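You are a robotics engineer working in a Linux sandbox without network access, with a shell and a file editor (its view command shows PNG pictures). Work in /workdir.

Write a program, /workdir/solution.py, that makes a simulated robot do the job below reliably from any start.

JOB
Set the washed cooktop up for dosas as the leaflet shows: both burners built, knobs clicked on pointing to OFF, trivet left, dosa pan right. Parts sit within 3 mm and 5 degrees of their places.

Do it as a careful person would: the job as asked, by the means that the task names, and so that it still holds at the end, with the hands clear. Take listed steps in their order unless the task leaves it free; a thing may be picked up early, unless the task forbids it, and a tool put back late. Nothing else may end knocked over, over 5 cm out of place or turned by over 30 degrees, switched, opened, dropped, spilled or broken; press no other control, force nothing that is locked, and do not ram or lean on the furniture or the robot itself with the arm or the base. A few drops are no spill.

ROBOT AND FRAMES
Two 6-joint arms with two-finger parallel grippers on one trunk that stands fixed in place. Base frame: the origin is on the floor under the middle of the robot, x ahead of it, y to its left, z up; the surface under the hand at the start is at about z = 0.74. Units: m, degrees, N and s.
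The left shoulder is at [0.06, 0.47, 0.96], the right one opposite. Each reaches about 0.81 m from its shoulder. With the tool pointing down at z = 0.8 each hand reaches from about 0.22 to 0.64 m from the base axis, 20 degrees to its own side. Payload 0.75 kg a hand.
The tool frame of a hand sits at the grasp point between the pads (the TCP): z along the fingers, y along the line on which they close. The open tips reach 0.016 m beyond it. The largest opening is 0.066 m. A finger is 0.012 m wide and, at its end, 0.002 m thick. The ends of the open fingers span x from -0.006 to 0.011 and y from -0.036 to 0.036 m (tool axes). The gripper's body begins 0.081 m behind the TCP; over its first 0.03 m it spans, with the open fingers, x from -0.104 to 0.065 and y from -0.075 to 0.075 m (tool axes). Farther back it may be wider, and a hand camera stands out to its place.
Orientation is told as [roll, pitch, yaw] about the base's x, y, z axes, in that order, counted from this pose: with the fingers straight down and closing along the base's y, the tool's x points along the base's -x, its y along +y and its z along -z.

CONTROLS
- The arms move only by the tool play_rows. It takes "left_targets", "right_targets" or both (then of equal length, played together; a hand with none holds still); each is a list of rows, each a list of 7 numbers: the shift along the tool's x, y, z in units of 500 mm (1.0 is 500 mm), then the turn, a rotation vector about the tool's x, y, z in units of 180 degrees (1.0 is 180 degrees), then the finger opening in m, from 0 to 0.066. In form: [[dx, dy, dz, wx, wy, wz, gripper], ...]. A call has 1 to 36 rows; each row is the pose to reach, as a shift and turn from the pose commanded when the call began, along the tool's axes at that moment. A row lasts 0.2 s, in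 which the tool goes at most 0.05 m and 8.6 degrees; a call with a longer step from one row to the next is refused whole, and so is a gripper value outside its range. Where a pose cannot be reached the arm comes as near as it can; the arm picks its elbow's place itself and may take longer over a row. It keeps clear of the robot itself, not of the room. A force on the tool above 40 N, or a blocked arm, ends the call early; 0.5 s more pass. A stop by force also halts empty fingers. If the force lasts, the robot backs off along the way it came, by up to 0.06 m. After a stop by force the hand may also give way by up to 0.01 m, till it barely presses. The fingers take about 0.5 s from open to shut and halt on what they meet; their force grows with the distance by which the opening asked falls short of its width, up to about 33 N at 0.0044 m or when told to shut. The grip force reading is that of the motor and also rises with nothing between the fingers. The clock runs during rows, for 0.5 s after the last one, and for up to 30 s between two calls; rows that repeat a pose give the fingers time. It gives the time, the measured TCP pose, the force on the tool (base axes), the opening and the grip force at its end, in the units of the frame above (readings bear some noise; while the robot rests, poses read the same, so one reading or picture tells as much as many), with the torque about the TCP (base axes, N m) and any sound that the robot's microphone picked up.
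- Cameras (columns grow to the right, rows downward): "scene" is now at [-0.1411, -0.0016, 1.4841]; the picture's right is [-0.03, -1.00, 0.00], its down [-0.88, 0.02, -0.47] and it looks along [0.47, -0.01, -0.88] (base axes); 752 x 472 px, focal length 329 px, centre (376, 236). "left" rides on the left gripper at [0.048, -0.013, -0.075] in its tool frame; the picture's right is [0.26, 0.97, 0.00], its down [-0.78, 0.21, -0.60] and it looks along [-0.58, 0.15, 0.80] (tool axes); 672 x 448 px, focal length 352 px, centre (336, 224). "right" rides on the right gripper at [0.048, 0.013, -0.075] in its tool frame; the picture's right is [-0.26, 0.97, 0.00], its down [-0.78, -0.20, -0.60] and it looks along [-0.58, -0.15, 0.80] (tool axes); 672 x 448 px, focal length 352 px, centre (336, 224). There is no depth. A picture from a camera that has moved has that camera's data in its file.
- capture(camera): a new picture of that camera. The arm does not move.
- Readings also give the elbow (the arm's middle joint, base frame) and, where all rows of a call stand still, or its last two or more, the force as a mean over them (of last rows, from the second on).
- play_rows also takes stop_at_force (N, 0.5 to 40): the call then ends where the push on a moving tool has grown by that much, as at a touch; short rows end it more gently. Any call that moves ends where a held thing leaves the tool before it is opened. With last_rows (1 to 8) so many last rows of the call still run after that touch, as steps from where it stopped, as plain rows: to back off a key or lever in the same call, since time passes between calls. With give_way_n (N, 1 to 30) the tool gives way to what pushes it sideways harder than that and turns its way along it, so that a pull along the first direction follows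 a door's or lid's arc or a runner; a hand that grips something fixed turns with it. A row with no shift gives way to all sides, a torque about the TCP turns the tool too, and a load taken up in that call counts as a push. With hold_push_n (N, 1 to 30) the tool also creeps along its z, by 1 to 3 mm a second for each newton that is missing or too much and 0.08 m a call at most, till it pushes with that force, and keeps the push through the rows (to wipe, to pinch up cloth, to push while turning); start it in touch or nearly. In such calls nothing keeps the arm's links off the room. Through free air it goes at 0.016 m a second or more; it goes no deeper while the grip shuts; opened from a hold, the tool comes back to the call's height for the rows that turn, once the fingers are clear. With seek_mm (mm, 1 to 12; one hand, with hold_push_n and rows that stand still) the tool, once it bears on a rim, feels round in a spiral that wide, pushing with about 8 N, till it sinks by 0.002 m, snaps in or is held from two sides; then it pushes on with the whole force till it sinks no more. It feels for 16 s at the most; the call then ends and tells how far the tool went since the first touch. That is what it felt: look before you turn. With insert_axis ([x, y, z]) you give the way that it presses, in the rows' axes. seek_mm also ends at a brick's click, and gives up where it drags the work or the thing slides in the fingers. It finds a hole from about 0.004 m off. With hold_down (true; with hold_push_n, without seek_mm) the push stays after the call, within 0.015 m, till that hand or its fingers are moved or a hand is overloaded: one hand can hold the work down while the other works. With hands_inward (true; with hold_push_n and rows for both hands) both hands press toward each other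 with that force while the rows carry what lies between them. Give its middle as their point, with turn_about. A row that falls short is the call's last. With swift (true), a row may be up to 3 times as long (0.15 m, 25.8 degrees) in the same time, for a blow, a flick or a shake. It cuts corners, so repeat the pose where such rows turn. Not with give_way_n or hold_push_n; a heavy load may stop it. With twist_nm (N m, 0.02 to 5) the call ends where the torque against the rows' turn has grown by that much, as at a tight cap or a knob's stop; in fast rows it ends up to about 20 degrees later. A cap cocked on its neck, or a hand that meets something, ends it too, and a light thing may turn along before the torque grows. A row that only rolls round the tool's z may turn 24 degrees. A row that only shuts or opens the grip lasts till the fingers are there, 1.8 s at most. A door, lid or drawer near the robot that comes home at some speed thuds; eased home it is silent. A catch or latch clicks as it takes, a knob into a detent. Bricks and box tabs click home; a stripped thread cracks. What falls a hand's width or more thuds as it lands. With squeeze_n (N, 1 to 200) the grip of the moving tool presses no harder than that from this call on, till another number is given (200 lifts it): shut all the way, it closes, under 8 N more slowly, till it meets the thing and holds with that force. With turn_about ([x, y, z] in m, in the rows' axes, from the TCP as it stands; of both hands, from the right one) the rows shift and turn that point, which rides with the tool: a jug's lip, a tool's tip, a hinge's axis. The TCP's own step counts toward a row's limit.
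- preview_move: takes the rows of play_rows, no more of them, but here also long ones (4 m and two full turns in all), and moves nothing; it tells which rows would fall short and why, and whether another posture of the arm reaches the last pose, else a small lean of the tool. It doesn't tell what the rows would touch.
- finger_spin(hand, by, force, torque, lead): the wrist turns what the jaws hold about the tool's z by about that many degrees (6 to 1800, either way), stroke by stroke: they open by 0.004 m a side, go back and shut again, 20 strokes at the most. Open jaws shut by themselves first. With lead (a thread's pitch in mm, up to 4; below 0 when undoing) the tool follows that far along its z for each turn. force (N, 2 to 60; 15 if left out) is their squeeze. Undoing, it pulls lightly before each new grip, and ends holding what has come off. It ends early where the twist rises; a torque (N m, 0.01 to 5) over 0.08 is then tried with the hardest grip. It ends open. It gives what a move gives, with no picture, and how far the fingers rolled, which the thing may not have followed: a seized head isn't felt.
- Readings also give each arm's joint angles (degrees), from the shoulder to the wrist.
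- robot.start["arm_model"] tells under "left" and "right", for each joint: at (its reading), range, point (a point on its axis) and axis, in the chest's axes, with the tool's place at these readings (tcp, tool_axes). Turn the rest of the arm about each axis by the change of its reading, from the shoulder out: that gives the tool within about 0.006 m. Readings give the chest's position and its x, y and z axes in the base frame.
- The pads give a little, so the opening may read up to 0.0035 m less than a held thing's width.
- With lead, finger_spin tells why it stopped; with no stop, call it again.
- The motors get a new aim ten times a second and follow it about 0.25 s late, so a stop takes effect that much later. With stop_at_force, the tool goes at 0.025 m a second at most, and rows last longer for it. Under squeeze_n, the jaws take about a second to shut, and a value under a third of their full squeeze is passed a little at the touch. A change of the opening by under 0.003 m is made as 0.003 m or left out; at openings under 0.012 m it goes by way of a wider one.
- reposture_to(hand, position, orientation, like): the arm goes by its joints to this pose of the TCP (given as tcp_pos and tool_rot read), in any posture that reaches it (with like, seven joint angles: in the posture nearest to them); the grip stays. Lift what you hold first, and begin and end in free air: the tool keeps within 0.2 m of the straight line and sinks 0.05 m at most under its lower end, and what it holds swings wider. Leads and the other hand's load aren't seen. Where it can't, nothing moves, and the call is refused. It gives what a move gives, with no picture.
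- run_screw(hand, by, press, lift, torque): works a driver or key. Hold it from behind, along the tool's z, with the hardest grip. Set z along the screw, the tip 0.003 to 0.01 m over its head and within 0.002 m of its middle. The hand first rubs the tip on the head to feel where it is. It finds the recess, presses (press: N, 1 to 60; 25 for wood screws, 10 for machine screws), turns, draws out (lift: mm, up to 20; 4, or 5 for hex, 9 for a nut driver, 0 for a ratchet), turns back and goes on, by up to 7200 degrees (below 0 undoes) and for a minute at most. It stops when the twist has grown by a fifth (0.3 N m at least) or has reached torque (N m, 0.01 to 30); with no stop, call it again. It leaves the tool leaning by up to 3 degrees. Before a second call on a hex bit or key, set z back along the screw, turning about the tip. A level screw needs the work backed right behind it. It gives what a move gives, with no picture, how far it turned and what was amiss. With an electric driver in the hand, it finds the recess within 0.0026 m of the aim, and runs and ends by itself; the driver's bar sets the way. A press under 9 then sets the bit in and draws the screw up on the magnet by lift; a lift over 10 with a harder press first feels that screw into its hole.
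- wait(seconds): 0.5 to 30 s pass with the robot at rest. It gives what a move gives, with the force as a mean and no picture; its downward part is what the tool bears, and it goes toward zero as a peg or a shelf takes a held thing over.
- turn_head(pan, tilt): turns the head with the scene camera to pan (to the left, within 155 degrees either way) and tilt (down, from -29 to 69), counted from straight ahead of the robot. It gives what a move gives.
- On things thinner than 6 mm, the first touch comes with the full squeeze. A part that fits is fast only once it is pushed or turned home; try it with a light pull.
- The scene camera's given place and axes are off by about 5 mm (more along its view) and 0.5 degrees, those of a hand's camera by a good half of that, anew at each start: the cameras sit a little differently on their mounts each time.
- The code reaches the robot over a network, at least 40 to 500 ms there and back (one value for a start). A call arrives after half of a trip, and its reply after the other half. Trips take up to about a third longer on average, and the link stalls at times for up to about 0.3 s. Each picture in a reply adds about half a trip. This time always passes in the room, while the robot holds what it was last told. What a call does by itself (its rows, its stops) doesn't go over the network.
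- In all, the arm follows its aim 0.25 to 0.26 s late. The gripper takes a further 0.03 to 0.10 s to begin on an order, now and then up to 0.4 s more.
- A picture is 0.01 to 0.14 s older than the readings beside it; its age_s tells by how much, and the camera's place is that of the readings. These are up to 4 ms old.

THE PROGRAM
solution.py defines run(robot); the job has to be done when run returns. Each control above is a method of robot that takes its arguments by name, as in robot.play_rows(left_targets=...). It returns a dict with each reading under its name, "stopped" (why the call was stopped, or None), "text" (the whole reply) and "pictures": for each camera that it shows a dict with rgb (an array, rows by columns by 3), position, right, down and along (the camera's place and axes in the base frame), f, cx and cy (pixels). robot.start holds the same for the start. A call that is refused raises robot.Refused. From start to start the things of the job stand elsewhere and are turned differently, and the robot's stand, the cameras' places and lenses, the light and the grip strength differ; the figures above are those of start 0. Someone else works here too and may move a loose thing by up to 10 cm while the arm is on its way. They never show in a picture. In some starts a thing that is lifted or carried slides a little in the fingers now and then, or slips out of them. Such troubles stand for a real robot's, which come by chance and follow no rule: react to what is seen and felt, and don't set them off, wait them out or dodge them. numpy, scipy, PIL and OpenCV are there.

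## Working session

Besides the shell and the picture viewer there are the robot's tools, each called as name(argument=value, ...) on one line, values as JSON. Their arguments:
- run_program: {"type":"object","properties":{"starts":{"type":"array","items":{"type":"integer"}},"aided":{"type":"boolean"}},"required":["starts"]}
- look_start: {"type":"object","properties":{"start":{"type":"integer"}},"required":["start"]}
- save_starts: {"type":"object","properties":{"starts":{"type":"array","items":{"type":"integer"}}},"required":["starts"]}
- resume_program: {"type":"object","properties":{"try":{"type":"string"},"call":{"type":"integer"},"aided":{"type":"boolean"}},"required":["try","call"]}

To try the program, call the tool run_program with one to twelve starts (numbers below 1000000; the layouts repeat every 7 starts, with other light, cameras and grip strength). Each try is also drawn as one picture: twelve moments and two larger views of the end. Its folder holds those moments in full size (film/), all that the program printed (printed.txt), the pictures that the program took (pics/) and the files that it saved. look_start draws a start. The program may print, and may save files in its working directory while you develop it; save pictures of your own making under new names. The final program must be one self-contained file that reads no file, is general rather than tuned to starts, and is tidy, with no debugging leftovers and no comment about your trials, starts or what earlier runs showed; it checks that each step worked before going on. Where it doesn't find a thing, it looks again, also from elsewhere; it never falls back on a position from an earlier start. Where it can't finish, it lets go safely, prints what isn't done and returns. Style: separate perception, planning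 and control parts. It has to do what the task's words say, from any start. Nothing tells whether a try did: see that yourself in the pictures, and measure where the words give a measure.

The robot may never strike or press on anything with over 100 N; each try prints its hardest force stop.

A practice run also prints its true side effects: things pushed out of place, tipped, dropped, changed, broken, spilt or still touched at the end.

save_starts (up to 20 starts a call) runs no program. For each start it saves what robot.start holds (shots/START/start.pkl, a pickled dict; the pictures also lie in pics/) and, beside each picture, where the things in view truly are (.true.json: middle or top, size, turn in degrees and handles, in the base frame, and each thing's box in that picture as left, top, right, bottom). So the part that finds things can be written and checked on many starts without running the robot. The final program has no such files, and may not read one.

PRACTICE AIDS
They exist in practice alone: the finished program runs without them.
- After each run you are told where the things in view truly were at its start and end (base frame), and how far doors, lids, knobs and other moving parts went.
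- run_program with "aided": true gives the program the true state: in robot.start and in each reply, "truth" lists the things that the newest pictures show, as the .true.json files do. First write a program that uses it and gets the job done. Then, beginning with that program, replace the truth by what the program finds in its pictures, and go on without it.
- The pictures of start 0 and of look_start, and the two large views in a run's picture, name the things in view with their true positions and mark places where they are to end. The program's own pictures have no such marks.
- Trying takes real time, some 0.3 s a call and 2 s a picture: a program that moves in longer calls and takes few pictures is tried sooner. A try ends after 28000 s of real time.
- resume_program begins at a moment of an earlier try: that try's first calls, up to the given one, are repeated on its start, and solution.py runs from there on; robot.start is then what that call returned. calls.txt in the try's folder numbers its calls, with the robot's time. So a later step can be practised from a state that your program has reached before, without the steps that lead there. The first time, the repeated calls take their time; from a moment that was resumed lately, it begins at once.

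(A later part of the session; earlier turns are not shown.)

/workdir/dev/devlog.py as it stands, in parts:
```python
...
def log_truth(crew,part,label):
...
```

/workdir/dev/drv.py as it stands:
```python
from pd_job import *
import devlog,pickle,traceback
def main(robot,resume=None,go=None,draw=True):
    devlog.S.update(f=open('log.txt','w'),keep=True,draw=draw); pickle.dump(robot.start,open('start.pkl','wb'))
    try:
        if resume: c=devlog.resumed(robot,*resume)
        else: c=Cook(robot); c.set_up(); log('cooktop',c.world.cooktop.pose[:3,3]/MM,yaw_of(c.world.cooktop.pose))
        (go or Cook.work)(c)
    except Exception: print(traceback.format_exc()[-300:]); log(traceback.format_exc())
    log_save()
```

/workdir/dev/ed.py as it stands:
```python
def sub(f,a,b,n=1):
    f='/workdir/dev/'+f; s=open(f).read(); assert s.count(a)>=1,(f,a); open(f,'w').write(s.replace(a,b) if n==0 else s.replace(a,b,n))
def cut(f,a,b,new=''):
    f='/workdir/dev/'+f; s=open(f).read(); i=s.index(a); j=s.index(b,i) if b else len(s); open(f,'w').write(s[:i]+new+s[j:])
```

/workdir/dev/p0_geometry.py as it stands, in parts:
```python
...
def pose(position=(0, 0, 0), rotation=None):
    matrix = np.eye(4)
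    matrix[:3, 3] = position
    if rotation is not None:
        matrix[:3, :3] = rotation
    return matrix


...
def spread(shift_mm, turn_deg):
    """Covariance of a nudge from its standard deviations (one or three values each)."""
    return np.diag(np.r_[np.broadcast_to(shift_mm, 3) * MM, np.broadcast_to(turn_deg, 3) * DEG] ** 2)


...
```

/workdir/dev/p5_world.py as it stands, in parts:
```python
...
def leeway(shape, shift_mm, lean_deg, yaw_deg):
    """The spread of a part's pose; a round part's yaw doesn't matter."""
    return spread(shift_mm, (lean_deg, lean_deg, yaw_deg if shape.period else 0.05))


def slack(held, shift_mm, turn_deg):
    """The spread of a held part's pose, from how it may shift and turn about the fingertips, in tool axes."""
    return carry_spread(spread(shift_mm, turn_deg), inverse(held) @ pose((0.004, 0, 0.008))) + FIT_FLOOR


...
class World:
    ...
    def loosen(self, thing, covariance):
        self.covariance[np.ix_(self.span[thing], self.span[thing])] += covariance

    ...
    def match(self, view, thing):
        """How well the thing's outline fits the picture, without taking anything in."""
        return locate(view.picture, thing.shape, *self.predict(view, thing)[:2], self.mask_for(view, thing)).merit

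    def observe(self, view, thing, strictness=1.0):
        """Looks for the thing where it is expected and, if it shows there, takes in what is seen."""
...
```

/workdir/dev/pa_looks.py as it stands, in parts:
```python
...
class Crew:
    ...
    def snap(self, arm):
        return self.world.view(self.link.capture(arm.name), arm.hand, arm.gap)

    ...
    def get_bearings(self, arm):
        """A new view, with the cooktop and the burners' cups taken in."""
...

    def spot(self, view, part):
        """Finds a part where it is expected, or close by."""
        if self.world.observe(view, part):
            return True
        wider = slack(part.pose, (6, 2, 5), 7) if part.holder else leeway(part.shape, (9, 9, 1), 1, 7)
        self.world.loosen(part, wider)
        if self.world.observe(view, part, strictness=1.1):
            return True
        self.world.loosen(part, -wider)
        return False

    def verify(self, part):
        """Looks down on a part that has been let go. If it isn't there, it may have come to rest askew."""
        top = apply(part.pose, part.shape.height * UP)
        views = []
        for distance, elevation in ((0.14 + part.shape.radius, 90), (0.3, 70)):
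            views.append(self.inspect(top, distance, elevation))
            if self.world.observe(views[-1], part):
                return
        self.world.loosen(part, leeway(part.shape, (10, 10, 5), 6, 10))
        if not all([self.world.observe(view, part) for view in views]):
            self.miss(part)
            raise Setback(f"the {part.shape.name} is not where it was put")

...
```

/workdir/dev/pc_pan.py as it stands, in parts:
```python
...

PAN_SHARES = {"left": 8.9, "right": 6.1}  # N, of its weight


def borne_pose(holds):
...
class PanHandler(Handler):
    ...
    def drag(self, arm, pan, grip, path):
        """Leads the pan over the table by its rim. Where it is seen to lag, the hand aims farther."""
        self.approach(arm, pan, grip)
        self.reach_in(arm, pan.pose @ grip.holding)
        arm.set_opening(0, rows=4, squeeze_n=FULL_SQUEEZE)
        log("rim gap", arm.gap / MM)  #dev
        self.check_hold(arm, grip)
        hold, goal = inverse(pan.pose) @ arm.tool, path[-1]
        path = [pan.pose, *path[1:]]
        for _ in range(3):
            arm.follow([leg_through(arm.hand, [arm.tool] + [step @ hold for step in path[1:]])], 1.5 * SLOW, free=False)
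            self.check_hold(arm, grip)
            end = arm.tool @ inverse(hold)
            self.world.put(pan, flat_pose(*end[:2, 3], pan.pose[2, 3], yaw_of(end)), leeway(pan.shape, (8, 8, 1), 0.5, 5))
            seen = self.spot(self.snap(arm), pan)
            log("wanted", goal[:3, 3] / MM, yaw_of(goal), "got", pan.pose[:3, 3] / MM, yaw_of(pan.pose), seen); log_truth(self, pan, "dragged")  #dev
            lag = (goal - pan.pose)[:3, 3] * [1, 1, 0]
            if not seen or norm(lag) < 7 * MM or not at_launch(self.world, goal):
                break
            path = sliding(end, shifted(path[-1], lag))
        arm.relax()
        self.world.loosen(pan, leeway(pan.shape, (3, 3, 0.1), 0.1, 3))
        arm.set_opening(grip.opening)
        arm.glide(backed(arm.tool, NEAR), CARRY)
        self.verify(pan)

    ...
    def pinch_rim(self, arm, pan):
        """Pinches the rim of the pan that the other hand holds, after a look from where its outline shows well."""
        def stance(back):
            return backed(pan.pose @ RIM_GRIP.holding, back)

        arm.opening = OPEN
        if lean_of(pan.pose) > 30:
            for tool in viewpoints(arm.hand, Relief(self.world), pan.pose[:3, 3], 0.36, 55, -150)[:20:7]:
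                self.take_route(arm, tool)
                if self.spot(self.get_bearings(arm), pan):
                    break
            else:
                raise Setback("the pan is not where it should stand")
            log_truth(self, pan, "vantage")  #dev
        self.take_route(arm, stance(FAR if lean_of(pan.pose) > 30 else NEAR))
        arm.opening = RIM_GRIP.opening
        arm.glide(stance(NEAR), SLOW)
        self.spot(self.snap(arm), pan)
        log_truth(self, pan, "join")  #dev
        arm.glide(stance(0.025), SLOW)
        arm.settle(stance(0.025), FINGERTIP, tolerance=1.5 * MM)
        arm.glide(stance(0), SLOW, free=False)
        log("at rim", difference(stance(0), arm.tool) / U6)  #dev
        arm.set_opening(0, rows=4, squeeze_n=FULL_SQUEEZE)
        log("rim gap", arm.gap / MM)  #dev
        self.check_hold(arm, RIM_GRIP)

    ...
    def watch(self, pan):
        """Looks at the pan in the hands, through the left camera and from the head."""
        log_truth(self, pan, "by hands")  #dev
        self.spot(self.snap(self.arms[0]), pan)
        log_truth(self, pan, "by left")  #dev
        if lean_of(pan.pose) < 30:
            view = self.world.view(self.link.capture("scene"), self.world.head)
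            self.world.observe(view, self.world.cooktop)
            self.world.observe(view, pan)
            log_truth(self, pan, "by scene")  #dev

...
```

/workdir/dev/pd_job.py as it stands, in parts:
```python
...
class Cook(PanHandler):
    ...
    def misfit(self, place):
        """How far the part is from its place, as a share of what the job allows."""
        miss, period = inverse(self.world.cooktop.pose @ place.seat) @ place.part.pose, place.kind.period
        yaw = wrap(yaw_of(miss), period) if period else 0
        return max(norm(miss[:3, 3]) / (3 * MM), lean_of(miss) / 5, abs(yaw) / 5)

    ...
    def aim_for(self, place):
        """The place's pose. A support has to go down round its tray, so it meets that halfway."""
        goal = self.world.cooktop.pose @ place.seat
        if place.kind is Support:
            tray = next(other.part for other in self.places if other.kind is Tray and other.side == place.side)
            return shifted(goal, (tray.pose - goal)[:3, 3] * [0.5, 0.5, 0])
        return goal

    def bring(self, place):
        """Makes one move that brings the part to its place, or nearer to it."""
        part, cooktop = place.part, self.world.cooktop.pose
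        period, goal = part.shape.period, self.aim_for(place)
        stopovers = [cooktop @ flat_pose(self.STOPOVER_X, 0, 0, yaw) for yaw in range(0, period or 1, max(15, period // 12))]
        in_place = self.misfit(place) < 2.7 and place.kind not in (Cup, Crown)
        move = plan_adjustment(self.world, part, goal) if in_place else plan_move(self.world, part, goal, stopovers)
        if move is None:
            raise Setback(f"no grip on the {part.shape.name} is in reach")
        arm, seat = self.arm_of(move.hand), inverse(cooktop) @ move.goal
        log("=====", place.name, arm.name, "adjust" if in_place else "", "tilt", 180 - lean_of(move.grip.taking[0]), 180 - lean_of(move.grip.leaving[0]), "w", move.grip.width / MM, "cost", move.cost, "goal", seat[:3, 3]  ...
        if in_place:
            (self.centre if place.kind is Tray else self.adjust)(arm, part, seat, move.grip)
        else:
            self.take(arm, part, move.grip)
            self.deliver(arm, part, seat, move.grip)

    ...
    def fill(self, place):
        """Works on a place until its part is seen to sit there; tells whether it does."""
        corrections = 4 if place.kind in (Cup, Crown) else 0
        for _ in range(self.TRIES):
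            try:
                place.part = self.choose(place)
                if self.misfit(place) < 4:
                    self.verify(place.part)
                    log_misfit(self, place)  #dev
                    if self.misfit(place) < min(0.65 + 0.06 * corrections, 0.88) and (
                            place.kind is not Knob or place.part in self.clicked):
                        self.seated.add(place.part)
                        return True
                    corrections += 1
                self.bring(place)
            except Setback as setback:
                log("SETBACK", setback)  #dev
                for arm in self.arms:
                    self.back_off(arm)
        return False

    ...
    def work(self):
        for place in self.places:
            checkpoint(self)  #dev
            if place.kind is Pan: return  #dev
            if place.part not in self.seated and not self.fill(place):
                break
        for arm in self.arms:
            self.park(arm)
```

```bash
cd /workdir/dev; cat > /tmp/e.py <<'E'
from ed import *
cut('pa_looks.py','    def spot(self, view, part):','    def verify(self, part):','''    def spot(self, view, part, wider=None):
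        """Finds a part where it is expected, or close by if its outline fits clearly better there."""
        if wider is None:
            wider = slack(part.pose, (6, 2, 5), 7) if part.holder else leeway(part.shape, (9, 9, 1), 1, 7)
        as_expected = self.world.match(view, part)
        self.world.loosen(part, wider)
        if self.world.match(view, part) > as_expected + 0.06 and self.world.observe(view, part, strictness=1.1):
            log("WIDER", part.shape.name, as_expected); log_truth(self, part, "wider")  #dev
            return True
        self.world.loosen(part, -wider)
        return self.world.observe(view, part) is not None

''')
sub('pc_pan.py','''PAN_SHARES = {"left": 8.9, "right": 6.1}  # N, of its weight
''','''PAN_SHARES = {"left": 8.9, "right": 6.1}  # N, of its weight
PAN_PLAY = spread((6, 6, 3), (3, 2, 4))  # in the fingers
''')
sub('pc_pan.py','self.spot(self.get_bearings(arm), pan):','self.spot(self.get_bearings(arm), pan, PAN_PLAY):')
sub('pc_pan.py','''        self.spot(self.snap(arm), pan)
        log_truth(self, pan, "join")''','''        self.spot(self.snap(arm), pan, PAN_PLAY)
        log_truth(self, pan, "join")''')
sub('pc_pan.py','self.spot(self.snap(self.arms[0]), pan)','self.spot(self.snap(self.arms[0]), pan, PAN_PLAY)')
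sub('pd_job.py','''        period, goal = part.shape.period, self.aim_for(place)
''','''        period, goal = part.shape.period, self.aim_for(place)
        if place.kind is Pan:
            return (self.adjust_pan if part.pose[2, 3] > cooktop[2, 3] else self.move_pan)(part, goal)
''')
sub('pd_job.py','''                if self.misfit(place) < 4:
''','''                if self.misfit(place) < (15 if place.kind is Pan else 4):
''')
sub('pd_job.py','''            if place.kind is Pan: return  #dev
''','')
sub('pd_job.py','0.0318','0.0323')
E
python3 /tmp/e.py; cat p7_paths.py p8_grips.py; cat lq
```

```text
from p6_search import *  #dev

# ======================================================================================
# Planning 1: what stands in the way, and paths that keep clear of it.
# ======================================================================================

OPEN = 0.066
EASE = 0.012 * UP


def lattice(xs, ys, zs, step=0.015):
    axes = [np.linspace(low, high, int(np.ceil((high - low) / step)) + 1) for low, high in (xs, ys, zs)]
    return block(*axes)


def shell(xs, ys, zs):
    points = lattice(xs, ys, zs)
    return points[np.isclose(points[:, :, None], np.array([xs, ys, zs])).any((1, 2))]


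BODY = np.vstack([shell((-0.104, 0.065), (-0.075, 0.075), (-0.115, -0.081)),
                  shell((0.03, 0.07), (-0.035, 0.035), (-0.1, -0.066)),
                  lattice((-0.11, 0.07), (-0.06, 0.06), (-0.15, -0.15), 0.03),
                  lattice((-0.05, 0.05), (-0.05, 0.05), (-0.24, -0.24), 0.05)])


def finger_points(gap, shares=(0, 0.1, 0.2, 0.35, 0.5, 0.75, 1, 1.25)):
    """Points along the edges of both fingers, in the tool frame."""
    tip = np.array([(-0.6, 0, 16), (9, 0, 16), (9, 2.5, 16), (-0.6, 2.5, 16)])
    root = np.array([(-21, 5, -40), (21, 5, -40), (21, 27, -40), (-21, 27, -40)])
    points = np.vstack([tip + share * (root - tip) for share in shares])
    return np.vstack([Fingers(gap).points(points, side) for side in (-1, 1)])


class Relief:
    """The height of the table and of all that stands on it, as a map."""
    CELL, CORNER, SIZE = 0.0025, np.array([-0.3, -1.0]), (600, 800)

    def __init__(self, world, without=()):
        cooktop = world.cooktop.pose
        self.heights = np.full(self.SIZE, world.table_height, np.float32)
        self.paint(apply(cooktop, Cooktop.hulls[0]))
        for y in (-Cooktop.BURNER_Y, Cooktop.BURNER_Y):
            self.paint(apply(cooktop, rim_points(Cooktop.WELL_RADIUS, Cooktop.SOCKET_TOP, 40, (0, y))), sunk=True)
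            self.paint(apply(cooktop, rim_points(0.004, 0.017, 8, (Cooktop.DIAL_X, y))))
        for hull in Cooktop.SURROUNDINGS:
            self.paint(apply(cooktop, hull))
        for hull in (PLATFORM, *ARM_BASES):
            self.paint(hull)
        for part in world.parts:
            if part.pose is not None and part.holder is None and part not in without:
                for hull in part.shape.hulls:
                    self.paint(apply(part.pose, hull))
        self._widened = {}

    def cells(self, points):
        return np.rint((points[..., :2] - self.CORNER) / self.CELL).astype(np.int32)

    def paint(self, hull, sunk=False):
        cells = self.cells(hull).clip(0, np.subtract(self.SIZE, 1))
        low, high = cells.min(0), cells.max(0) + 1
        patch, top = self.heights[low[0]:high[0], low[1]:high[1]], hull[:, 2].max()
        mask = np.zeros(patch.shape, np.uint8)
        cv2.fillConvexPoly(mask, cv2.convexHull(np.int32((cells - low)[:, ::-1])), 1)
        patch[(mask > 0) & (sunk | (patch < top))] = top

    def above(self, points, berth):
        """The points' heights over the highest thing within `berth` of each."""
        radius = round(berth / self.CELL)
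        if radius not in self._widened:
            self._widened[radius] = widened(self.heights, radius)
        cells = self.cells(points).clip(0, np.subtract(self.SIZE, 1))
        return points[..., 2] - self._widened[radius][cells[..., 0], cells[..., 1]]


def leg_through(hand, tools):
    """The joints through tool poses that lie close together, or None if they leave the arm's range."""
    leg = [hand.joints_for(tool) for tool in tools]
    margins = [joint_margin(joints) for joints in leg]
    if not min(margins) > min(margins[0] - 2, -4) or np.abs(np.diff(leg, axis=0)).max() > 60:
        return None
    return np.array(leg)


def straight(hand, first, last):
    shift, rotation = last[:3, 3] - first[:3, 3], turn_vector(first[:3, :3].T @ last[:3, :3])
    shares = np.linspace(0, 1, 2 + int(norm(shift) / 0.02 + norm(rotation) / 0.15))
    return leg_through(hand, [pose(first[:3, 3] + s * shift, first[:3, :3] @ turn(s * rotation)) for s in shares])


def sweep(hand, first, last, steady=False):
    """The joints from one pose to another at an even height; if `steady`, with no more tilting than is needed."""
    ends = [hand.joints_for(first), hand.joints_for(last)]
    if joint_margin(ends[1]) < -4:
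        return None
    leg = []
    for share in np.linspace(0, 1, 3 + int(np.abs(ends[1] - ends[0]).max() / 5)):
        joints = ends[0] + share * (ends[1] - ends[0])
        tool = hand.tool(joints)
        if steady:
            wrist, level = apply(tool, (0, 0, -HAND)), unit(first[2, :3] + share * (last[2, :3] - first[2, :3]))
            axes = turn(np.cross(tool[:3, :3] @ level, UP)) @ tool[:3, :3]
            tool = pose(wrist + HAND * axes[:, 2], axes)
        tool[2, 3] = first[2, 3] + share * (last[2, 3] - first[2, 3])
        evened = hand.joints_for(tool)
        leg.append(evened if joint_margin(evened) > -4 and np.abs(evened - joints).max() < 40 else joints)
    return np.array(leg)


def raised(hand, tool, height):
    """The pose lifted to a height, and drawn toward the shoulder where that is out of reach."""
    lifted = shifted(tool, UP * max(height - tool[2, 3], 0))
    inward = unit(hand.linkage.shoulder - apply(lifted, (0, 0, -HAND))) * [1, 1, 0]
    for back in np.arange(0, 0.1, 0.01):
        if joint_margin(hand.joints_for(shifted(lifted, back * inward))) > 0:
            return shifted(lifted, back * inward)
    return lifted


def route(hand, relief, first, last, carried=None, clearance=0.02):
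    """Legs that lead up, across as low as is clear, and down again; None if there are none."""
    points = np.vstack([BODY, finger_points(OPEN)])
    if carried is not None:
        points = np.vstack([points, apply(carried.pose, carried.shape.skin)])
    height = min(first[2, 3], last[2, 3])
    while height < 1.25:
        start, end = raised(hand, first, height), raised(hand, last, height)
        legs = [straight(hand, first, start), sweep(hand, start, end, carried is not None), straight(hand, end, last)]
        if any(leg is None for leg in legs):
            return None
        between = np.vstack([legs[1], (legs[1][1:] + legs[1][:-1]) / 2])
        room = min(relief.above(apply(hand.tool(joints), points), 0.015).min() for joints in between)
        if room >= clearance:
            return legs
        height += np.clip(clearance - room, 0.01, 0.03)
    return None


def way_out(relief, shape, part_pose):
    """The least shift that eases a part off the table and out from under and beside whatever stands higher."""
    points = apply(part_pose, shape.skin) + EASE
    for distance in np.arange(0, 0.041, 0.005) if part_pose[2, 3] < relief.heights.min() + 0.02 else ():
        shifts = [distance * rot_z(heading)[:, 0] for heading in range(0, 360, 20)]
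        clear = [shift for shift in shifts if relief.above(points + shift, 0.0075).min() > 0]
        if clear:
            return clear[np.argmax(np.array(clear) @ np.mean(clear, axis=0))] + EASE
    return EASE


def tool_facing(heading, tilt, spin):
    """Tool axes with the fingers leaning by `tilt` toward `heading`, then rolled by `spin`."""
    return rot_z(heading) @ rot_y(-tilt) @ rot_z(spin) @ FINGERS_DOWN


def heading_to(hand, point):
    x, y = point[:2] - hand.linkage.shoulder[:2]
    return math.atan2(y, x) / DEG


def viewpoints(hand, relief, target, distance, elevation=80, heading=None):
    """Tool poses, best first, from which the camera sees a point clear of the fingers."""
    sight = hand.mount[:3, :3] @ unit(np.array([0, -0.12, 1]))
    points, found = np.vstack([BODY, finger_points(OPEN)]), []
    for tilt in range(-30, 61, 10):
        for spin in range(-165, 166, 15):
            axes = tool_facing(heading_to(hand, target), tilt, spin)
            way = axes @ sight
            tool = pose(target - distance * way - axes @ hand.mount[:3, 3], axes)
            margin = joint_margin(hand.joints_for(tool))
            if margin > 3 and relief.above(apply(tool, points), 0.02).min() > 0.03:
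                cost = abs(math.asin(-way[2]) / DEG - elevation) + 0.04 * abs(spin) + max(12 - margin, 0)
                if heading is not None:
                    cost += 0.3 * abs(wrap(math.atan2(way[1], way[0]) / DEG - heading))
                found.append((cost, tool))
    return [tool for _, tool in sorted(found, key=lambda entry: entry[0])]
from p7_paths import *  #dev

# ======================================================================================
# Planning 2: which hand takes a part, how, and where it puts it.
# ======================================================================================

FINGERTIP, HALF_TIP = np.array([0.0042, 0.0, 0.016]), 0.0048
NEAR, FAR = 0.04, 0.12  # how far the hand stands back from a grip to look at the part


@dataclass
class Grip:
    """Tool poses in a part's frame: those it goes through in `taking` the part, the one it has while `holding` it,
    and those for `leaving` it, from the first touch on. It holds at the gap `width`; it comes and goes with `opening`."""
    taking: list
    holding: np.ndarray
    leaving: list
    width: float
    opening: float
    cost: float

    def turned(self, angle):
        spin = flat_pose(0, 0, 0, angle)
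        return replace(self, taking=[spin @ tool for tool in self.taking], holding=spin @ self.holding,
                       leaving=[spin @ tool for tool in self.leaving])


def backed(tool, distance):
    return shifted(tool, -distance * tool[:3, 2])


def grips(point, heading, width, opening, tilts, lean=0.0, depth=0.0, cost=0.0):
    """Grips across `heading`, tilted about the closing line and leaning along it; lengths in mm.
    The fingertips go `depth` past the point or, with no depth, down to its height."""
    found = []
    for tilt in tilts:
        for spin in (0, 180):
            axes = rot_z(heading) @ rot_x(lean) @ tool_facing(0, tilt, spin)
            tip = np.multiply(point, MM) + (depth * MM * axes[:, 2] if depth else HALF_TIP * abs(axes[2, 0]) * UP)
            tool = pose(tip - axes @ FINGERTIP, axes)
            found.append(Grip([tool], tool, [tool], width * MM, opening * MM, cost + (tilt / 25) ** 2))
    return found


def tray_grips(spin):
    """A tray's inner lip lies flat on the table. Rocking about the inner fingertip raises that side of the tray and
    works the lip up the pad. A tray hangs square to the fingers, so a hand that has to tilt to reach its place
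    lands it on one edge and lets it swing flat between the fingers."""
    def raising(x, z, angle):
        return hinge(np.array([x, 0, z]) * MM, rot_y(-angle))

    def taking(tilt):
        tool = grips((68, 0, 0), 90, 43, 52, (tilt,))[spin].holding
        return [raising(46.5, 0, angle) @ tool for angle in np.linspace(0, 23, 7)]

    def leaving(tilt):
        lip, rim, edge = apply(landed, np.array([(46.5, 0, 2), (89.5, 0, 10.5), (0, -87 * np.sign(tilt), 9)]) * MM)
        swings = [hinge(lip, turn(unit(rim - lip) * angle * DEG)) for angle in np.linspace(tilt, 0, 5 if tilt else 1)]
        creep = np.array([0, 0.11 * MM * tilt, 0])
        return [shifted(swings[0] @ landed @ holding, edge - apply(swing, edge) - creep) for swing in swings]

    holding = grips((66.5, 0, 7), 90, 43, 52, (0,), lean=-17, depth=11.2)[spin].holding @ pose((1.5 * MM, 0, 0))
    landed = raising(-88, 12, 3.5)
    takings = [(taking(tilt), (tilt / 7) ** 2) for tilt in (0, -5, 5, -10, 10)]
    leavings = [(leaving(tilt), (tilt / 20) ** 2) for tilt in range(-30, 31, 5)]
    return [Grip(take, holding, leave, 43 * MM, 52 * MM, first + last)
            for take, first in takings for leave, last in leavings]


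GRIPS = {
    Cup: grips((0, 0, 55), 0, 57.4, 66, range(0, 41, 5), depth=10),
    Crown: grips((0, 0, 0.5), 0, 56.8, 66, range(0, 36, 5)),
    Knob: grips((0, 0, 20.5), 0, 12, 24, range(-24, 25, 8)) + [
        grip for heading in range(0, 180, 15) for grip in grips((0, 0, 2), heading, 42, 54, (-20, 0, 20), cost=6)],
    Tray: tray_grips(0) + tray_grips(1),
    Support: grips((71, 0, 24), 90, 53.5, 66, range(-30, 31, 6), depth=13),
    Trivet: [grip for point, heading in (((48.2, -7, 0.5), 90), ((-48.4, -6, 0.5), 90), ((0, 42.7, 0.5), 0),
                                         ((0, -42.8, 0.5), 0))
             for grip in grips(point, heading, 17, 29, range(-24, 25, 8))],
}


# The open fingers go down on either side of the cup, into the tray's hole, and push its lip to and fro.
CENTRING = [replace(grip, taking=[grip.holding, shifted(grip.holding, (0.018, 0, 0))])
            for grip in grips((3, 0, -6.5), 0, 66, 66, range(0, 46, 5))]


def centring_stroke(tool, way):
    """How far the open fingers go this way until they touch the lip of a tray that sits in the frame's middle."""
    points = apply(tool, finger_points(OPEN, np.linspace(0, 0.3, 35)))
    points = points[points[:, 2] < max(Tray.LIP_TOP, points[:, 2].min() + MM)]
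    aside = points @ np.cross(way, UP)
    return (np.sqrt(np.maximum(Tray.HOLE ** 2 - aside ** 2, 0)) - points @ way).min()


def room(relief, tool, opening):
    """How near the gripper comes to anything, but for its fingertips to what lies under them."""
    body, fingers = apply(tool, BODY), apply(tool, finger_points(opening))
    for berth in (0.0175, 0.0125, 0.0075, 0.005, 0.0025):
        if relief.above(body, berth).min() > berth and relief.above(fingers, berth).min() > -0.008:
            return berth
    return 0.0


def posture_cost(joints):
    """Prefers postures far from the joints' ends and with a bent elbow, which is the steadier."""
    margin = joint_margin(joints)
    return np.inf if margin < 1 else (max(12 - margin, 0) / 6) ** 2 + (max(58 - joints[2], 0) / 14) ** 2


def stance_cost(hand, relief, tools, opening):
    """How awkward it is to come to the first of these tool poses and to leave from the last; infinite if impossible."""
    cost = posture_cost(hand.joints_for(tools[0]))
    if np.isfinite(cost):
        cost = (cost + posture_cost(hand.joints_for(shifted(tools[-1], 0.04 * UP)))) / 2
    if not np.isfinite(cost):
        return np.inf
    tools = [backed(tools[0], NEAR), backed(tools[0], NEAR / 2), *tools[:-2:3], *tools[-2:]]
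    leg = leg_through(hand, tools)
    if leg is None or min(map(joint_margin, leg)) < 0:
        return np.inf
    least = min(room(relief, tool, opening) for tool in tools)
    return cost + (0.01 / least) ** 2 if least else np.inf


@dataclass
class Move:
    hand: Hand
    grip: Grip
    goal: np.ndarray
    cost: float


class Stances:
    """For a part's pose: the cheapest of its like turns for each hand and grip, as (cost, turn)."""

    def __init__(self, relief, shape, part_pose):
        self.relief, self.shape, self.pose, self.known = relief, shape, part_pose, {}
        self.eased = shifted(part_pose, way_out(relief, shape, part_pose))

    def cost(self, hand, grip, tools):
        placed = [*(self.pose @ tools), self.eased @ tools[-1]]
        return stance_cost(hand, self.relief, placed, grip.opening)

    def best(self, hand, grip, taking):
        tools = grip.taking if taking else grip.leaving[::-1]
        key = (hand, np.array(tools).tobytes())
            self.known[key] = min((self.cost(hand, grip, flat_pose(0, 0, 0, angle) @ tools), angle)
                                  for angle in range(0, 360, self.shape.period or 10))


def best_move(hands, source, target):
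    """The cheapest way to bring a part from one pose to another with a single grip."""
    best = Move(None, None, None, np.inf)
    for hand in hands:
        if max(norm(end.pose[:3, 3] - hand.linkage.shoulder) for end in (source, target)) > 0.85:
            continue
        for grip in GRIPS[type(source.shape)]:
            leaving, last_turn = target.best(hand, grip, taking=False)
            if grip.cost + leaving < best.cost:
                taking, first_turn = source.best(hand, grip, taking=True)
                if grip.cost + leaving + taking < best.cost:
                    goal = target.pose @ flat_pose(0, 0, 0, last_turn - first_turn)
                    best = Move(hand, grip.turned(first_turn), goal, grip.cost + leaving + taking)
    return best


def plan_move(world, part, goal, stopovers, detour=6.0):
    """The next move toward the goal: straight there, or to a stopover for another grip or the other hand."""
    relief, hands = Relief(world, [part]), world.hands.values()
    source, target = (Stances(relief, part.shape, end) for end in (part.pose, goal))
    best = best_move(hands, source, target)
    for stopover in stopovers if best.cost > detour + 4 else ():
        middle = Stances(relief, part.shape, stopover)
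        first = best_move(hands, source, middle)
        if first.cost + detour < best.cost:
            cost = first.cost + detour + best_move(hands, middle, target).cost
            best = replace(first, cost=cost) if cost < best.cost else best
    return best if np.isfinite(best.cost) else None


def plan_adjustment(world, part, goal):
    """The best hand and grip for shifting a part that already lies close to its goal."""
    kind = type(part.shape)
    stances = Stances(Relief(world, world.parts), part.shape, goal) if kind is Tray else Stances(
        Relief(world, [part]), part.shape, part.pose)
    turned = yaw_of(inverse(goal) @ part.pose)
    like, moves = turned - wrap(turned, kind.period) if kind.period else 0, []
    for hand in world.hands.values():
        for grip in CENTRING if kind is Tray else GRIPS[kind]:
            cost, angle = stances.best(hand, grip, taking=True)
            moves.append(Move(hand, grip.turned(angle), goal @ flat_pose(0, 0, 0, like), grip.cost + cost))
    return min((move for move in moves if np.isfinite(move.cost)), key=lambda move: move.cost, default=None)
#!/bin/bash
# lq RUN : brief
grep -h "=====\|MISFIT\|SETBACK\|MISSING\|STOP\|TRUTH left\|press\|Error\|CHECKP\|  >\|GIVE\|REPORT" /workdir/runs/$1*/log.txt | sed 's/ z \[[^]]*\]//; s/|.*//; s/drip //; s/burner //; s/ goal.*//' | awk '/TRUTH left/{sub(/.*TRUTH left [A-Za-z]* /,""); printf " T %s",$0; next} /CHECKP/{printf " #%s",$NF; next} {printf "\n%s",$0} END{print ""}' | cut -c1-${3:-170} | tail -${2:-100}Traceback (most recent call last):
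  File "/tmp/e.py", line 1, in <module>
    from ed import *
ModuleNotFoundError: No module named 'ed'
```

```bash
cd /workdir/dev; python3 - < /tmp/e.py; git -C /workdir status 2>&1 | head -2; ls /workdir/runs/058*/ | head -30; ls /workdir/runs | tail -15; cat > /workdir/solution.py <<'E'
import sys; sys.path.insert(0,'/workdir/dev')
from drv import *
def run(robot): main(robot,draw=False)
E
python3 -c "import drv"
```

```text
bash: line 311: git: command not found
calls.txt
film
film.png
fits
log.pkl
log.txt
obs.pkl
pics
printed.txt
solution.py
start.pkl
state_544.pkl
state_558.pkl
state_566.pkl
state_575.pkl
045_start1
046_start1
047_start1
048_start2
048_start3
049_start3
050_start2
051_start2
052_start2
053_start2
054_start2
055_start2
056_start2
057_start2
058_start2
```

run_program(starts=[0,4,5,6], aided=true)

```text
start 0: the program ran to its end; ended at 2191 s after 790 calls; force stops 5, the hardest at 40 N; side effects: none; picture: runs/059_start0/film.png
truly, at the start (base frame, m): burner cup middle [0.351, 0.064, 0.777], turned -77.0 degrees; washed drip tray middle [0.29, 0.222, 0.747], turned -92.0 degrees; brass burner crown middle [0.352, -0.121, 0.748], turned -120.0 degrees; washed pan support middle [0.586, 0.337, 0.755], turned -59.0 degrees; burner cup middle [0.34, -0.023, 0.776], turned -108.0 degrees; washed drip tray middle [0.32, -0.55, 0.747], turned -99.0 degrees; brass burner crown middle [0.257, -0.075, 0.748], turned -92.0 degrees; washed pan support middle [0.412, 0.473, 0.755], turned -39.0 degrees; washed trivet middle [0.291, -0.299, 0.745], turned -61.0 degrees; washed dosa pan middle [0.672, -0.513, 0.753], turned 2.0 degrees; cooktop knob middle [0.249, 0.061, 0.756], turned -30.0 degrees; cooktop knob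 middle [0.232, -0.158, 0.756], turned -165.0 degrees
truly, at the end (base frame, m): burner cup middle [0.585, 0.085, 0.8], turned -129.0 degrees; washed drip tray middle [0.586, 0.087, 0.83], turned -161.0 degrees; brass burner crown middle [0.586, -0.185, 0.838], turned -110.0 degrees; washed pan support middle [0.585, -0.187, 0.85], turned 44.0 degrees; washed drip tray middle [0.585, -0.186, 0.83], turned -30.0 degrees; brass burner crown middle [0.585, 0.084, 0.838], turned -24.0 degrees; washed pan support middle [0.587, 0.089, 0.85], turned 128.0 degrees; washed trivet middle [0.587, 0.096, 0.866], turned -98.0 degrees; washed dosa pan middle [0.52, -0.102, 0.875], turned -116.0 degrees; cooktop knob middle [0.419, 0.085, 0.853], turned -90.0 degrees; cooktop knob middle [0.419, -0.185, 0.853], turned -90.0 degrees

start 4: the program ran to its end; ended at 1203 s after 481 calls; force stops 0; side effects: none; picture: runs/059_start4/film.png
truly, at the start (base frame, m): burner cup middle [0.372, 0.129, 0.776], turned -101.0 degrees; washed drip tray middle [0.322, 0.268, 0.747], turned -90.0 degrees; brass burner crown middle [0.375, -0.067, 0.748], turned -125.0 degrees; washed pan support middle [0.702, 0.396, 0.755], turned -62.0 degrees; burner cup middle [0.375, 0.034, 0.776], turned -85.0 degrees; washed drip tray middle [0.336, -0.459, 0.747], turned -90.0 degrees; brass burner crown middle [0.288, -0.023, 0.748], turned -95.0 degrees; washed pan support middle [0.4, 0.527, 0.755], turned -42.0 degrees; washed trivet middle [0.293, -0.246, 0.745], turned -95.0 degrees; washed dosa pan middle [0.648, -0.463, 0.753], turned 7.0 degrees; cooktop knob middle [0.291, 0.063, 0.756], turned -36.0 degrees; cooktop knob middle [0.272, -0.107,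 0.756], turned -175.0 degrees
truly, at the end (base frame, m): burner cup middle [0.635, 0.135, 0.8], turned -131.0 degrees; washed drip tray middle [0.635, 0.135, 0.83], turned -140.0 degrees; brass burner crown middle [0.635, -0.135, 0.838], turned -65.0 degrees; washed pan support middle [0.702, 0.396, 0.755], turned -62.0 degrees; burner cup middle [0.635, -0.135, 0.8], turned -55.0 degrees; washed drip tray middle [0.636, -0.134, 0.83], turned -18.0 degrees; brass burner crown middle [0.636, 0.135, 0.838], turned -45.0 degrees; washed pan support middle [0.4, 0.527, 0.755], turned -42.0 degrees; washed trivet middle [0.293, -0.246, 0.745], turned -95.0 degrees; washed dosa pan middle [0.648, -0.463, 0.753], turned 7.0 degrees; cooktop knob middle [0.469, 0.135, 0.853], turned -89.0 degrees; cooktop knob middle [0.469, -0.135, 0.853], turned -95.0 degrees

start 5: the program ran to its end; ended at 2176 s after 781 calls; force stops 5, the hardest at 40 N; side effects: none; picture: runs/059_start5/film.png
truly, at the start (base frame, m): burner cup middle [0.348, 0.085, 0.776], turned -108.0 degrees; washed drip tray middle [0.288, 0.23, 0.747], turned -90.0 degrees; brass burner crown middle [0.341, -0.128, 0.748], turned -126.0 degrees; washed pan support middle [0.613, 0.321, 0.755], turned -93.0 degrees; burner cup middle [0.327, -0.003, 0.776], turned -108.0 degrees; washed drip tray middle [0.299, -0.509, 0.747], turned -105.0 degrees; brass burner crown middle [0.226, -0.068, 0.748], turned -88.0 degrees; washed pan support middle [0.345, 0.455, 0.755], turned -40.0 degrees; washed trivet middle [0.281, -0.291, 0.745], turned -87.0 degrees; washed dosa pan middle [0.624, -0.47, 0.753], turned -6.0 degrees; cooktop knob middle [0.219, 0.051, 0.756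], turned -21.0 degrees; cooktop knob middle [0.247, -0.145, 0.756], turned 176.0 degrees
truly, at the end (base frame, m): burner cup middle [0.585, 0.085, 0.8], turned -147.0 degrees; washed drip tray middle [0.587, 0.091, 0.833], turned -64.0 degrees; brass burner crown middle [0.586, -0.184, 0.838], turned -126.0 degrees; washed pan support middle [0.585, -0.186, 0.85], turned -45.0 degrees; washed drip tray middle [0.585, -0.184, 0.83], turned 63.0 degrees; brass burner crown middle [0.585, 0.085, 0.838], turned 33.0 degrees; washed pan support middle [0.588, 0.092, 0.85], turned 131.0 degrees; washed trivet middle [0.587, 0.092, 0.866], turned -93.0 degrees; washed dosa pan middle [0.477, -0.07, 0.87], turned -89.0 degrees; cooktop knob middle [0.419, 0.085, 0.853], turned -88.0 degrees; cooktop knob middle [0.419, -0.185, 0.853], turned -91.0 degrees

start 6: the program ran to its end; ended at 2590 s after 973 calls; force stops 8, the hardest at 40 N; side effects: none; picture: runs/059_start6/film.png
truly, at the start (base frame, m): burner cup middle [0.317, 0.074, 0.776], turned -100.0 degrees; washed drip tray middle [0.285, 0.223, 0.747], turned -89.0 degrees; brass burner crown middle [0.335, -0.155, 0.748], turned -97.0 degrees; washed pan support middle [0.674, 0.35, 0.755], turned -76.0 degrees; burner cup middle [0.337, -0.024, 0.776], turned -91.0 degrees; washed drip tray middle [0.31, -0.475, 0.747], turned -91.0 degrees; brass burner crown middle [0.25, -0.068, 0.748], turned -85.0 degrees; washed pan support middle [0.378, 0.457, 0.755], turned -51.0 degrees; washed trivet middle [0.244, -0.286, 0.745], turned -89.0 degrees; washed dosa pan middle [0.652, -0.515, 0.753], turned 23.0 degrees; cooktop knob middle [0.232, 0.055, 0.756], turned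 -71.0 degrees; cooktop knob middle [0.241, -0.171, 0.756], turned -179.0 degrees
truly, at the end (base frame, m): washed drip tray middle [0.59, 0.084, 0.832], turned -68.0 degrees; brass burner crown middle [0.585, -0.186, 0.838], turned -97.0 degrees; washed pan support middle [0.586, -0.186, 0.85], turned -45.0 degrees; washed drip tray middle [0.587, -0.186, 0.83], turned 76.0 degrees; brass burner crown middle [0.585, 0.085, 0.838], turned 4.0 degrees; washed pan support middle [0.592, 0.084, 0.85], turned 135.0 degrees; washed trivet middle [0.589, 0.082, 0.866], turned -90.0 degrees; washed dosa pan middle [0.487, -0.065, 0.871], turned 90.0 degrees; cooktop knob middle [0.419, 0.085, 0.853], turned -90.0 degrees; cooktop knob middle [0.419, -0.185, 0.853], turned -90.0 degrees
```

```bash
cd /workdir; dev/lq 059_start0 70 190
```

```text
 #31
[31 81s] ===== left cup left  tilt 25 25 w 57.4 cost 2.81
[52 154s] MISFIT left cup [ 0.35 -0.42  0.37] lean 0.135 yaw 0 T [585.  84. 800.] yaw -128 tilt 0  #52
[52 154s] ===== right cup right  tilt 15 15 w 57.4 cost 1.04
[74 214s] MISFIT right cup [0.03 0.03 0.14] lean 0.117 yaw 0 T [ 585. -185.  800.] yaw -58 tilt 0  #74
[74 214s] ===== left tray left  tilt 5 36.1 w 43 cost 6.22
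[98 278s] MISFIT left tray [1.53 0.63 0.3 ] lean 0.242 yaw 0 T [586.  85. 830.] yaw -162 tilt 0  #98
[98 278s] ===== right tray right  tilt 0 25.3 w 43 cost 1.63
[122 340s] MISFIT right tray [ 0.07 -0.76  0.2 ] lean 0.13 yaw 0 T [ 585. -186.  830.] yaw -30 tilt 0  #122
[122 340s] ===== left crown left  tilt 30 30 w 56.8 cost 3.61
[143 394s] MISFIT left crown [ 1.24 -0.15  0.55] lean 0.298 yaw 0 T [586.  85. 838.] yaw -23 tilt 0  #143
[143 394s] ===== right crown right  tilt 20 20 w 56.8 cost 1.61
[163 444s] MISFIT right crown [1.36 0.38 0.48] lean 0.858 yaw 0 T [ 586. -185.  838.] yaw -110 tilt 0  #163
[163 444s] ===== left knob left  tilt 0 0 w 12 cost 0.654
[183 490s] press 16 [ 0.31  0.11 -0.16] [-3.3, 4.7, 14.5] 
[184 492s]   > heard: snap
[185 494s] press 23 [ 0.22  0.61 -1.19] [-2.2, 4.0, 19.5] snap
[192 511s] MISFIT left knob [-0.2  -0.02  0.9 ] lean 0.0759 yaw 0.459 T [419.  85. 853.] yaw 0 tilt 0  #192
[192 511s] ===== right knob right  tilt 8 8 w 12 cost 1.07
[195 522s] SETBACK the knob is turned another way
[195 522s] ===== right knob right  tilt 0 0 w 12 cost 2.1
[211 567s] STOP play_rows stopped in row 2 (right hand): it sank and bears again, or is held from two sides; the commanded pose is now the measured one
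[214 571s] press 16 [-0.21 -0.09 -0.1 ] [0.5, 0.0, 5.7] 
[216 574s] press 23 [-1.11 -0.17 -1.21] [3.0, 3.7, 13.0] 
[217 576s]   > heard: snap
[218 577s] press 28 [-1.31  0.44 -2.22] [0.7, 1.8, 15.7] snap
[224 590s] MISFIT right knob [-0.66 -0.45  0.58] lean 0.41 yaw -0.0448 T [ 419. -185.  853.] yaw 0 tilt 0  #224
[224 590s] ===== right pan support left  tilt 18 18 w 53.5 cost 7.99
[244 638s] ===== right pan support right  tilt 0 0 w 53.5 cost 0.686
[271 704s] MISFIT right pan support [ 0.55 -1.02  0.23] lean 0.116 yaw -0.565 T [ 586. -186.  850.] yaw 44 tilt 0  #271
[271 704s] ===== left pan support left  tilt 30 30 w 53.5 cost 2.52
[296 770s] MISFIT left pan support [ 2.66 -2.19  0.38] lean 0.125 yaw 0.485 T [588.  85. 850.] yaw 136 tilt 0 
[296 770s] ===== left pan support left adjust tilt 30 30 w 53.5 cost 2.25
[312 806s] MISFIT left pan support [1.16 0.34 0.43] lean 0.0629 yaw 0.329 T [585.  86. 850.] yaw 135 tilt 0  #312
[312 806s] ===== left trivet right  tilt 8 8 w 17 cost 9.58
[336 863s] ===== left trivet left  tilt 24 24 w 17 cost 1.83
[358 920s] MISFIT left trivet [2.16 1.53 0.59] lean 0.345 yaw -0.0305 T [587.  83. 866.] yaw -90 tilt 0 
[358 920s] ===== left trivet left adjust tilt 24 24 w 17 cost 1.59
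[381 975s] MISFIT left trivet [0.94 0.44 0.53] lean 0.161 yaw 0.16 T [585.  84. 866.] yaw -90 tilt 0  #381 #426 #440 #448 #457
[480 1227s] MISFIT right dosa pan [ -3.94 -14.9    0.23] lean 0.167 yaw 5.51 T [ 570. -188.  879.] yaw -59 tilt 0 
[502 1273s] STOP play_rows stopped in row 7 (left hand): the force on the tool passed its limit at 40 N (the readings are from after the stop); the commanded pose is now the measured one
[503 1274s] STOP play_rows stopped in row 4 (left hand): the force on the tool passed its limit at 40 N (the readings are from after the stop); the commanded pose is now the measured one
[504 1276s] STOP play_rows stopped in row 6 (left hand): the force on the tool passed its limit at 40 N (the readings are from after the stop); the commanded pose is now the measured one
[505 1278s] STOP play_rows stopped in row 7 (left hand): the force on the tool passed its limit at 40 N (the readings are from after the stop); the commanded pose is now the measured one
[506 1280s] STOP play_rows stopped in row 5 (left hand): the force on the tool passed its limit at 40 N (the readings are from after the stop); the commanded pose is now the measured one
[506 1280s] SETBACK stopped in row 5 (left hand): the force on the tool passed its limit at 40 N (the readings are from after the stop); the commanded pose is now the measured one
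[515 1306s] MISSING dosa pan [ 592.14 -189.09  886.5 ]
[515 1306s] SETBACK the dosa pan is not where it was put
[561 1454s] SETBACK no dosa pan is to be found
[599 1576s] SETBACK no dosa pan is to be found
[637 1698s] SETBACK no dosa pan is to be found
[675 1820s] SETBACK no dosa pan is to be found
[713 1943s] SETBACK no dosa pan is to be found
[751 2065s] SETBACK no dosa pan is to be found
[789 2187s] SETBACK no dosa pan is to be found
```

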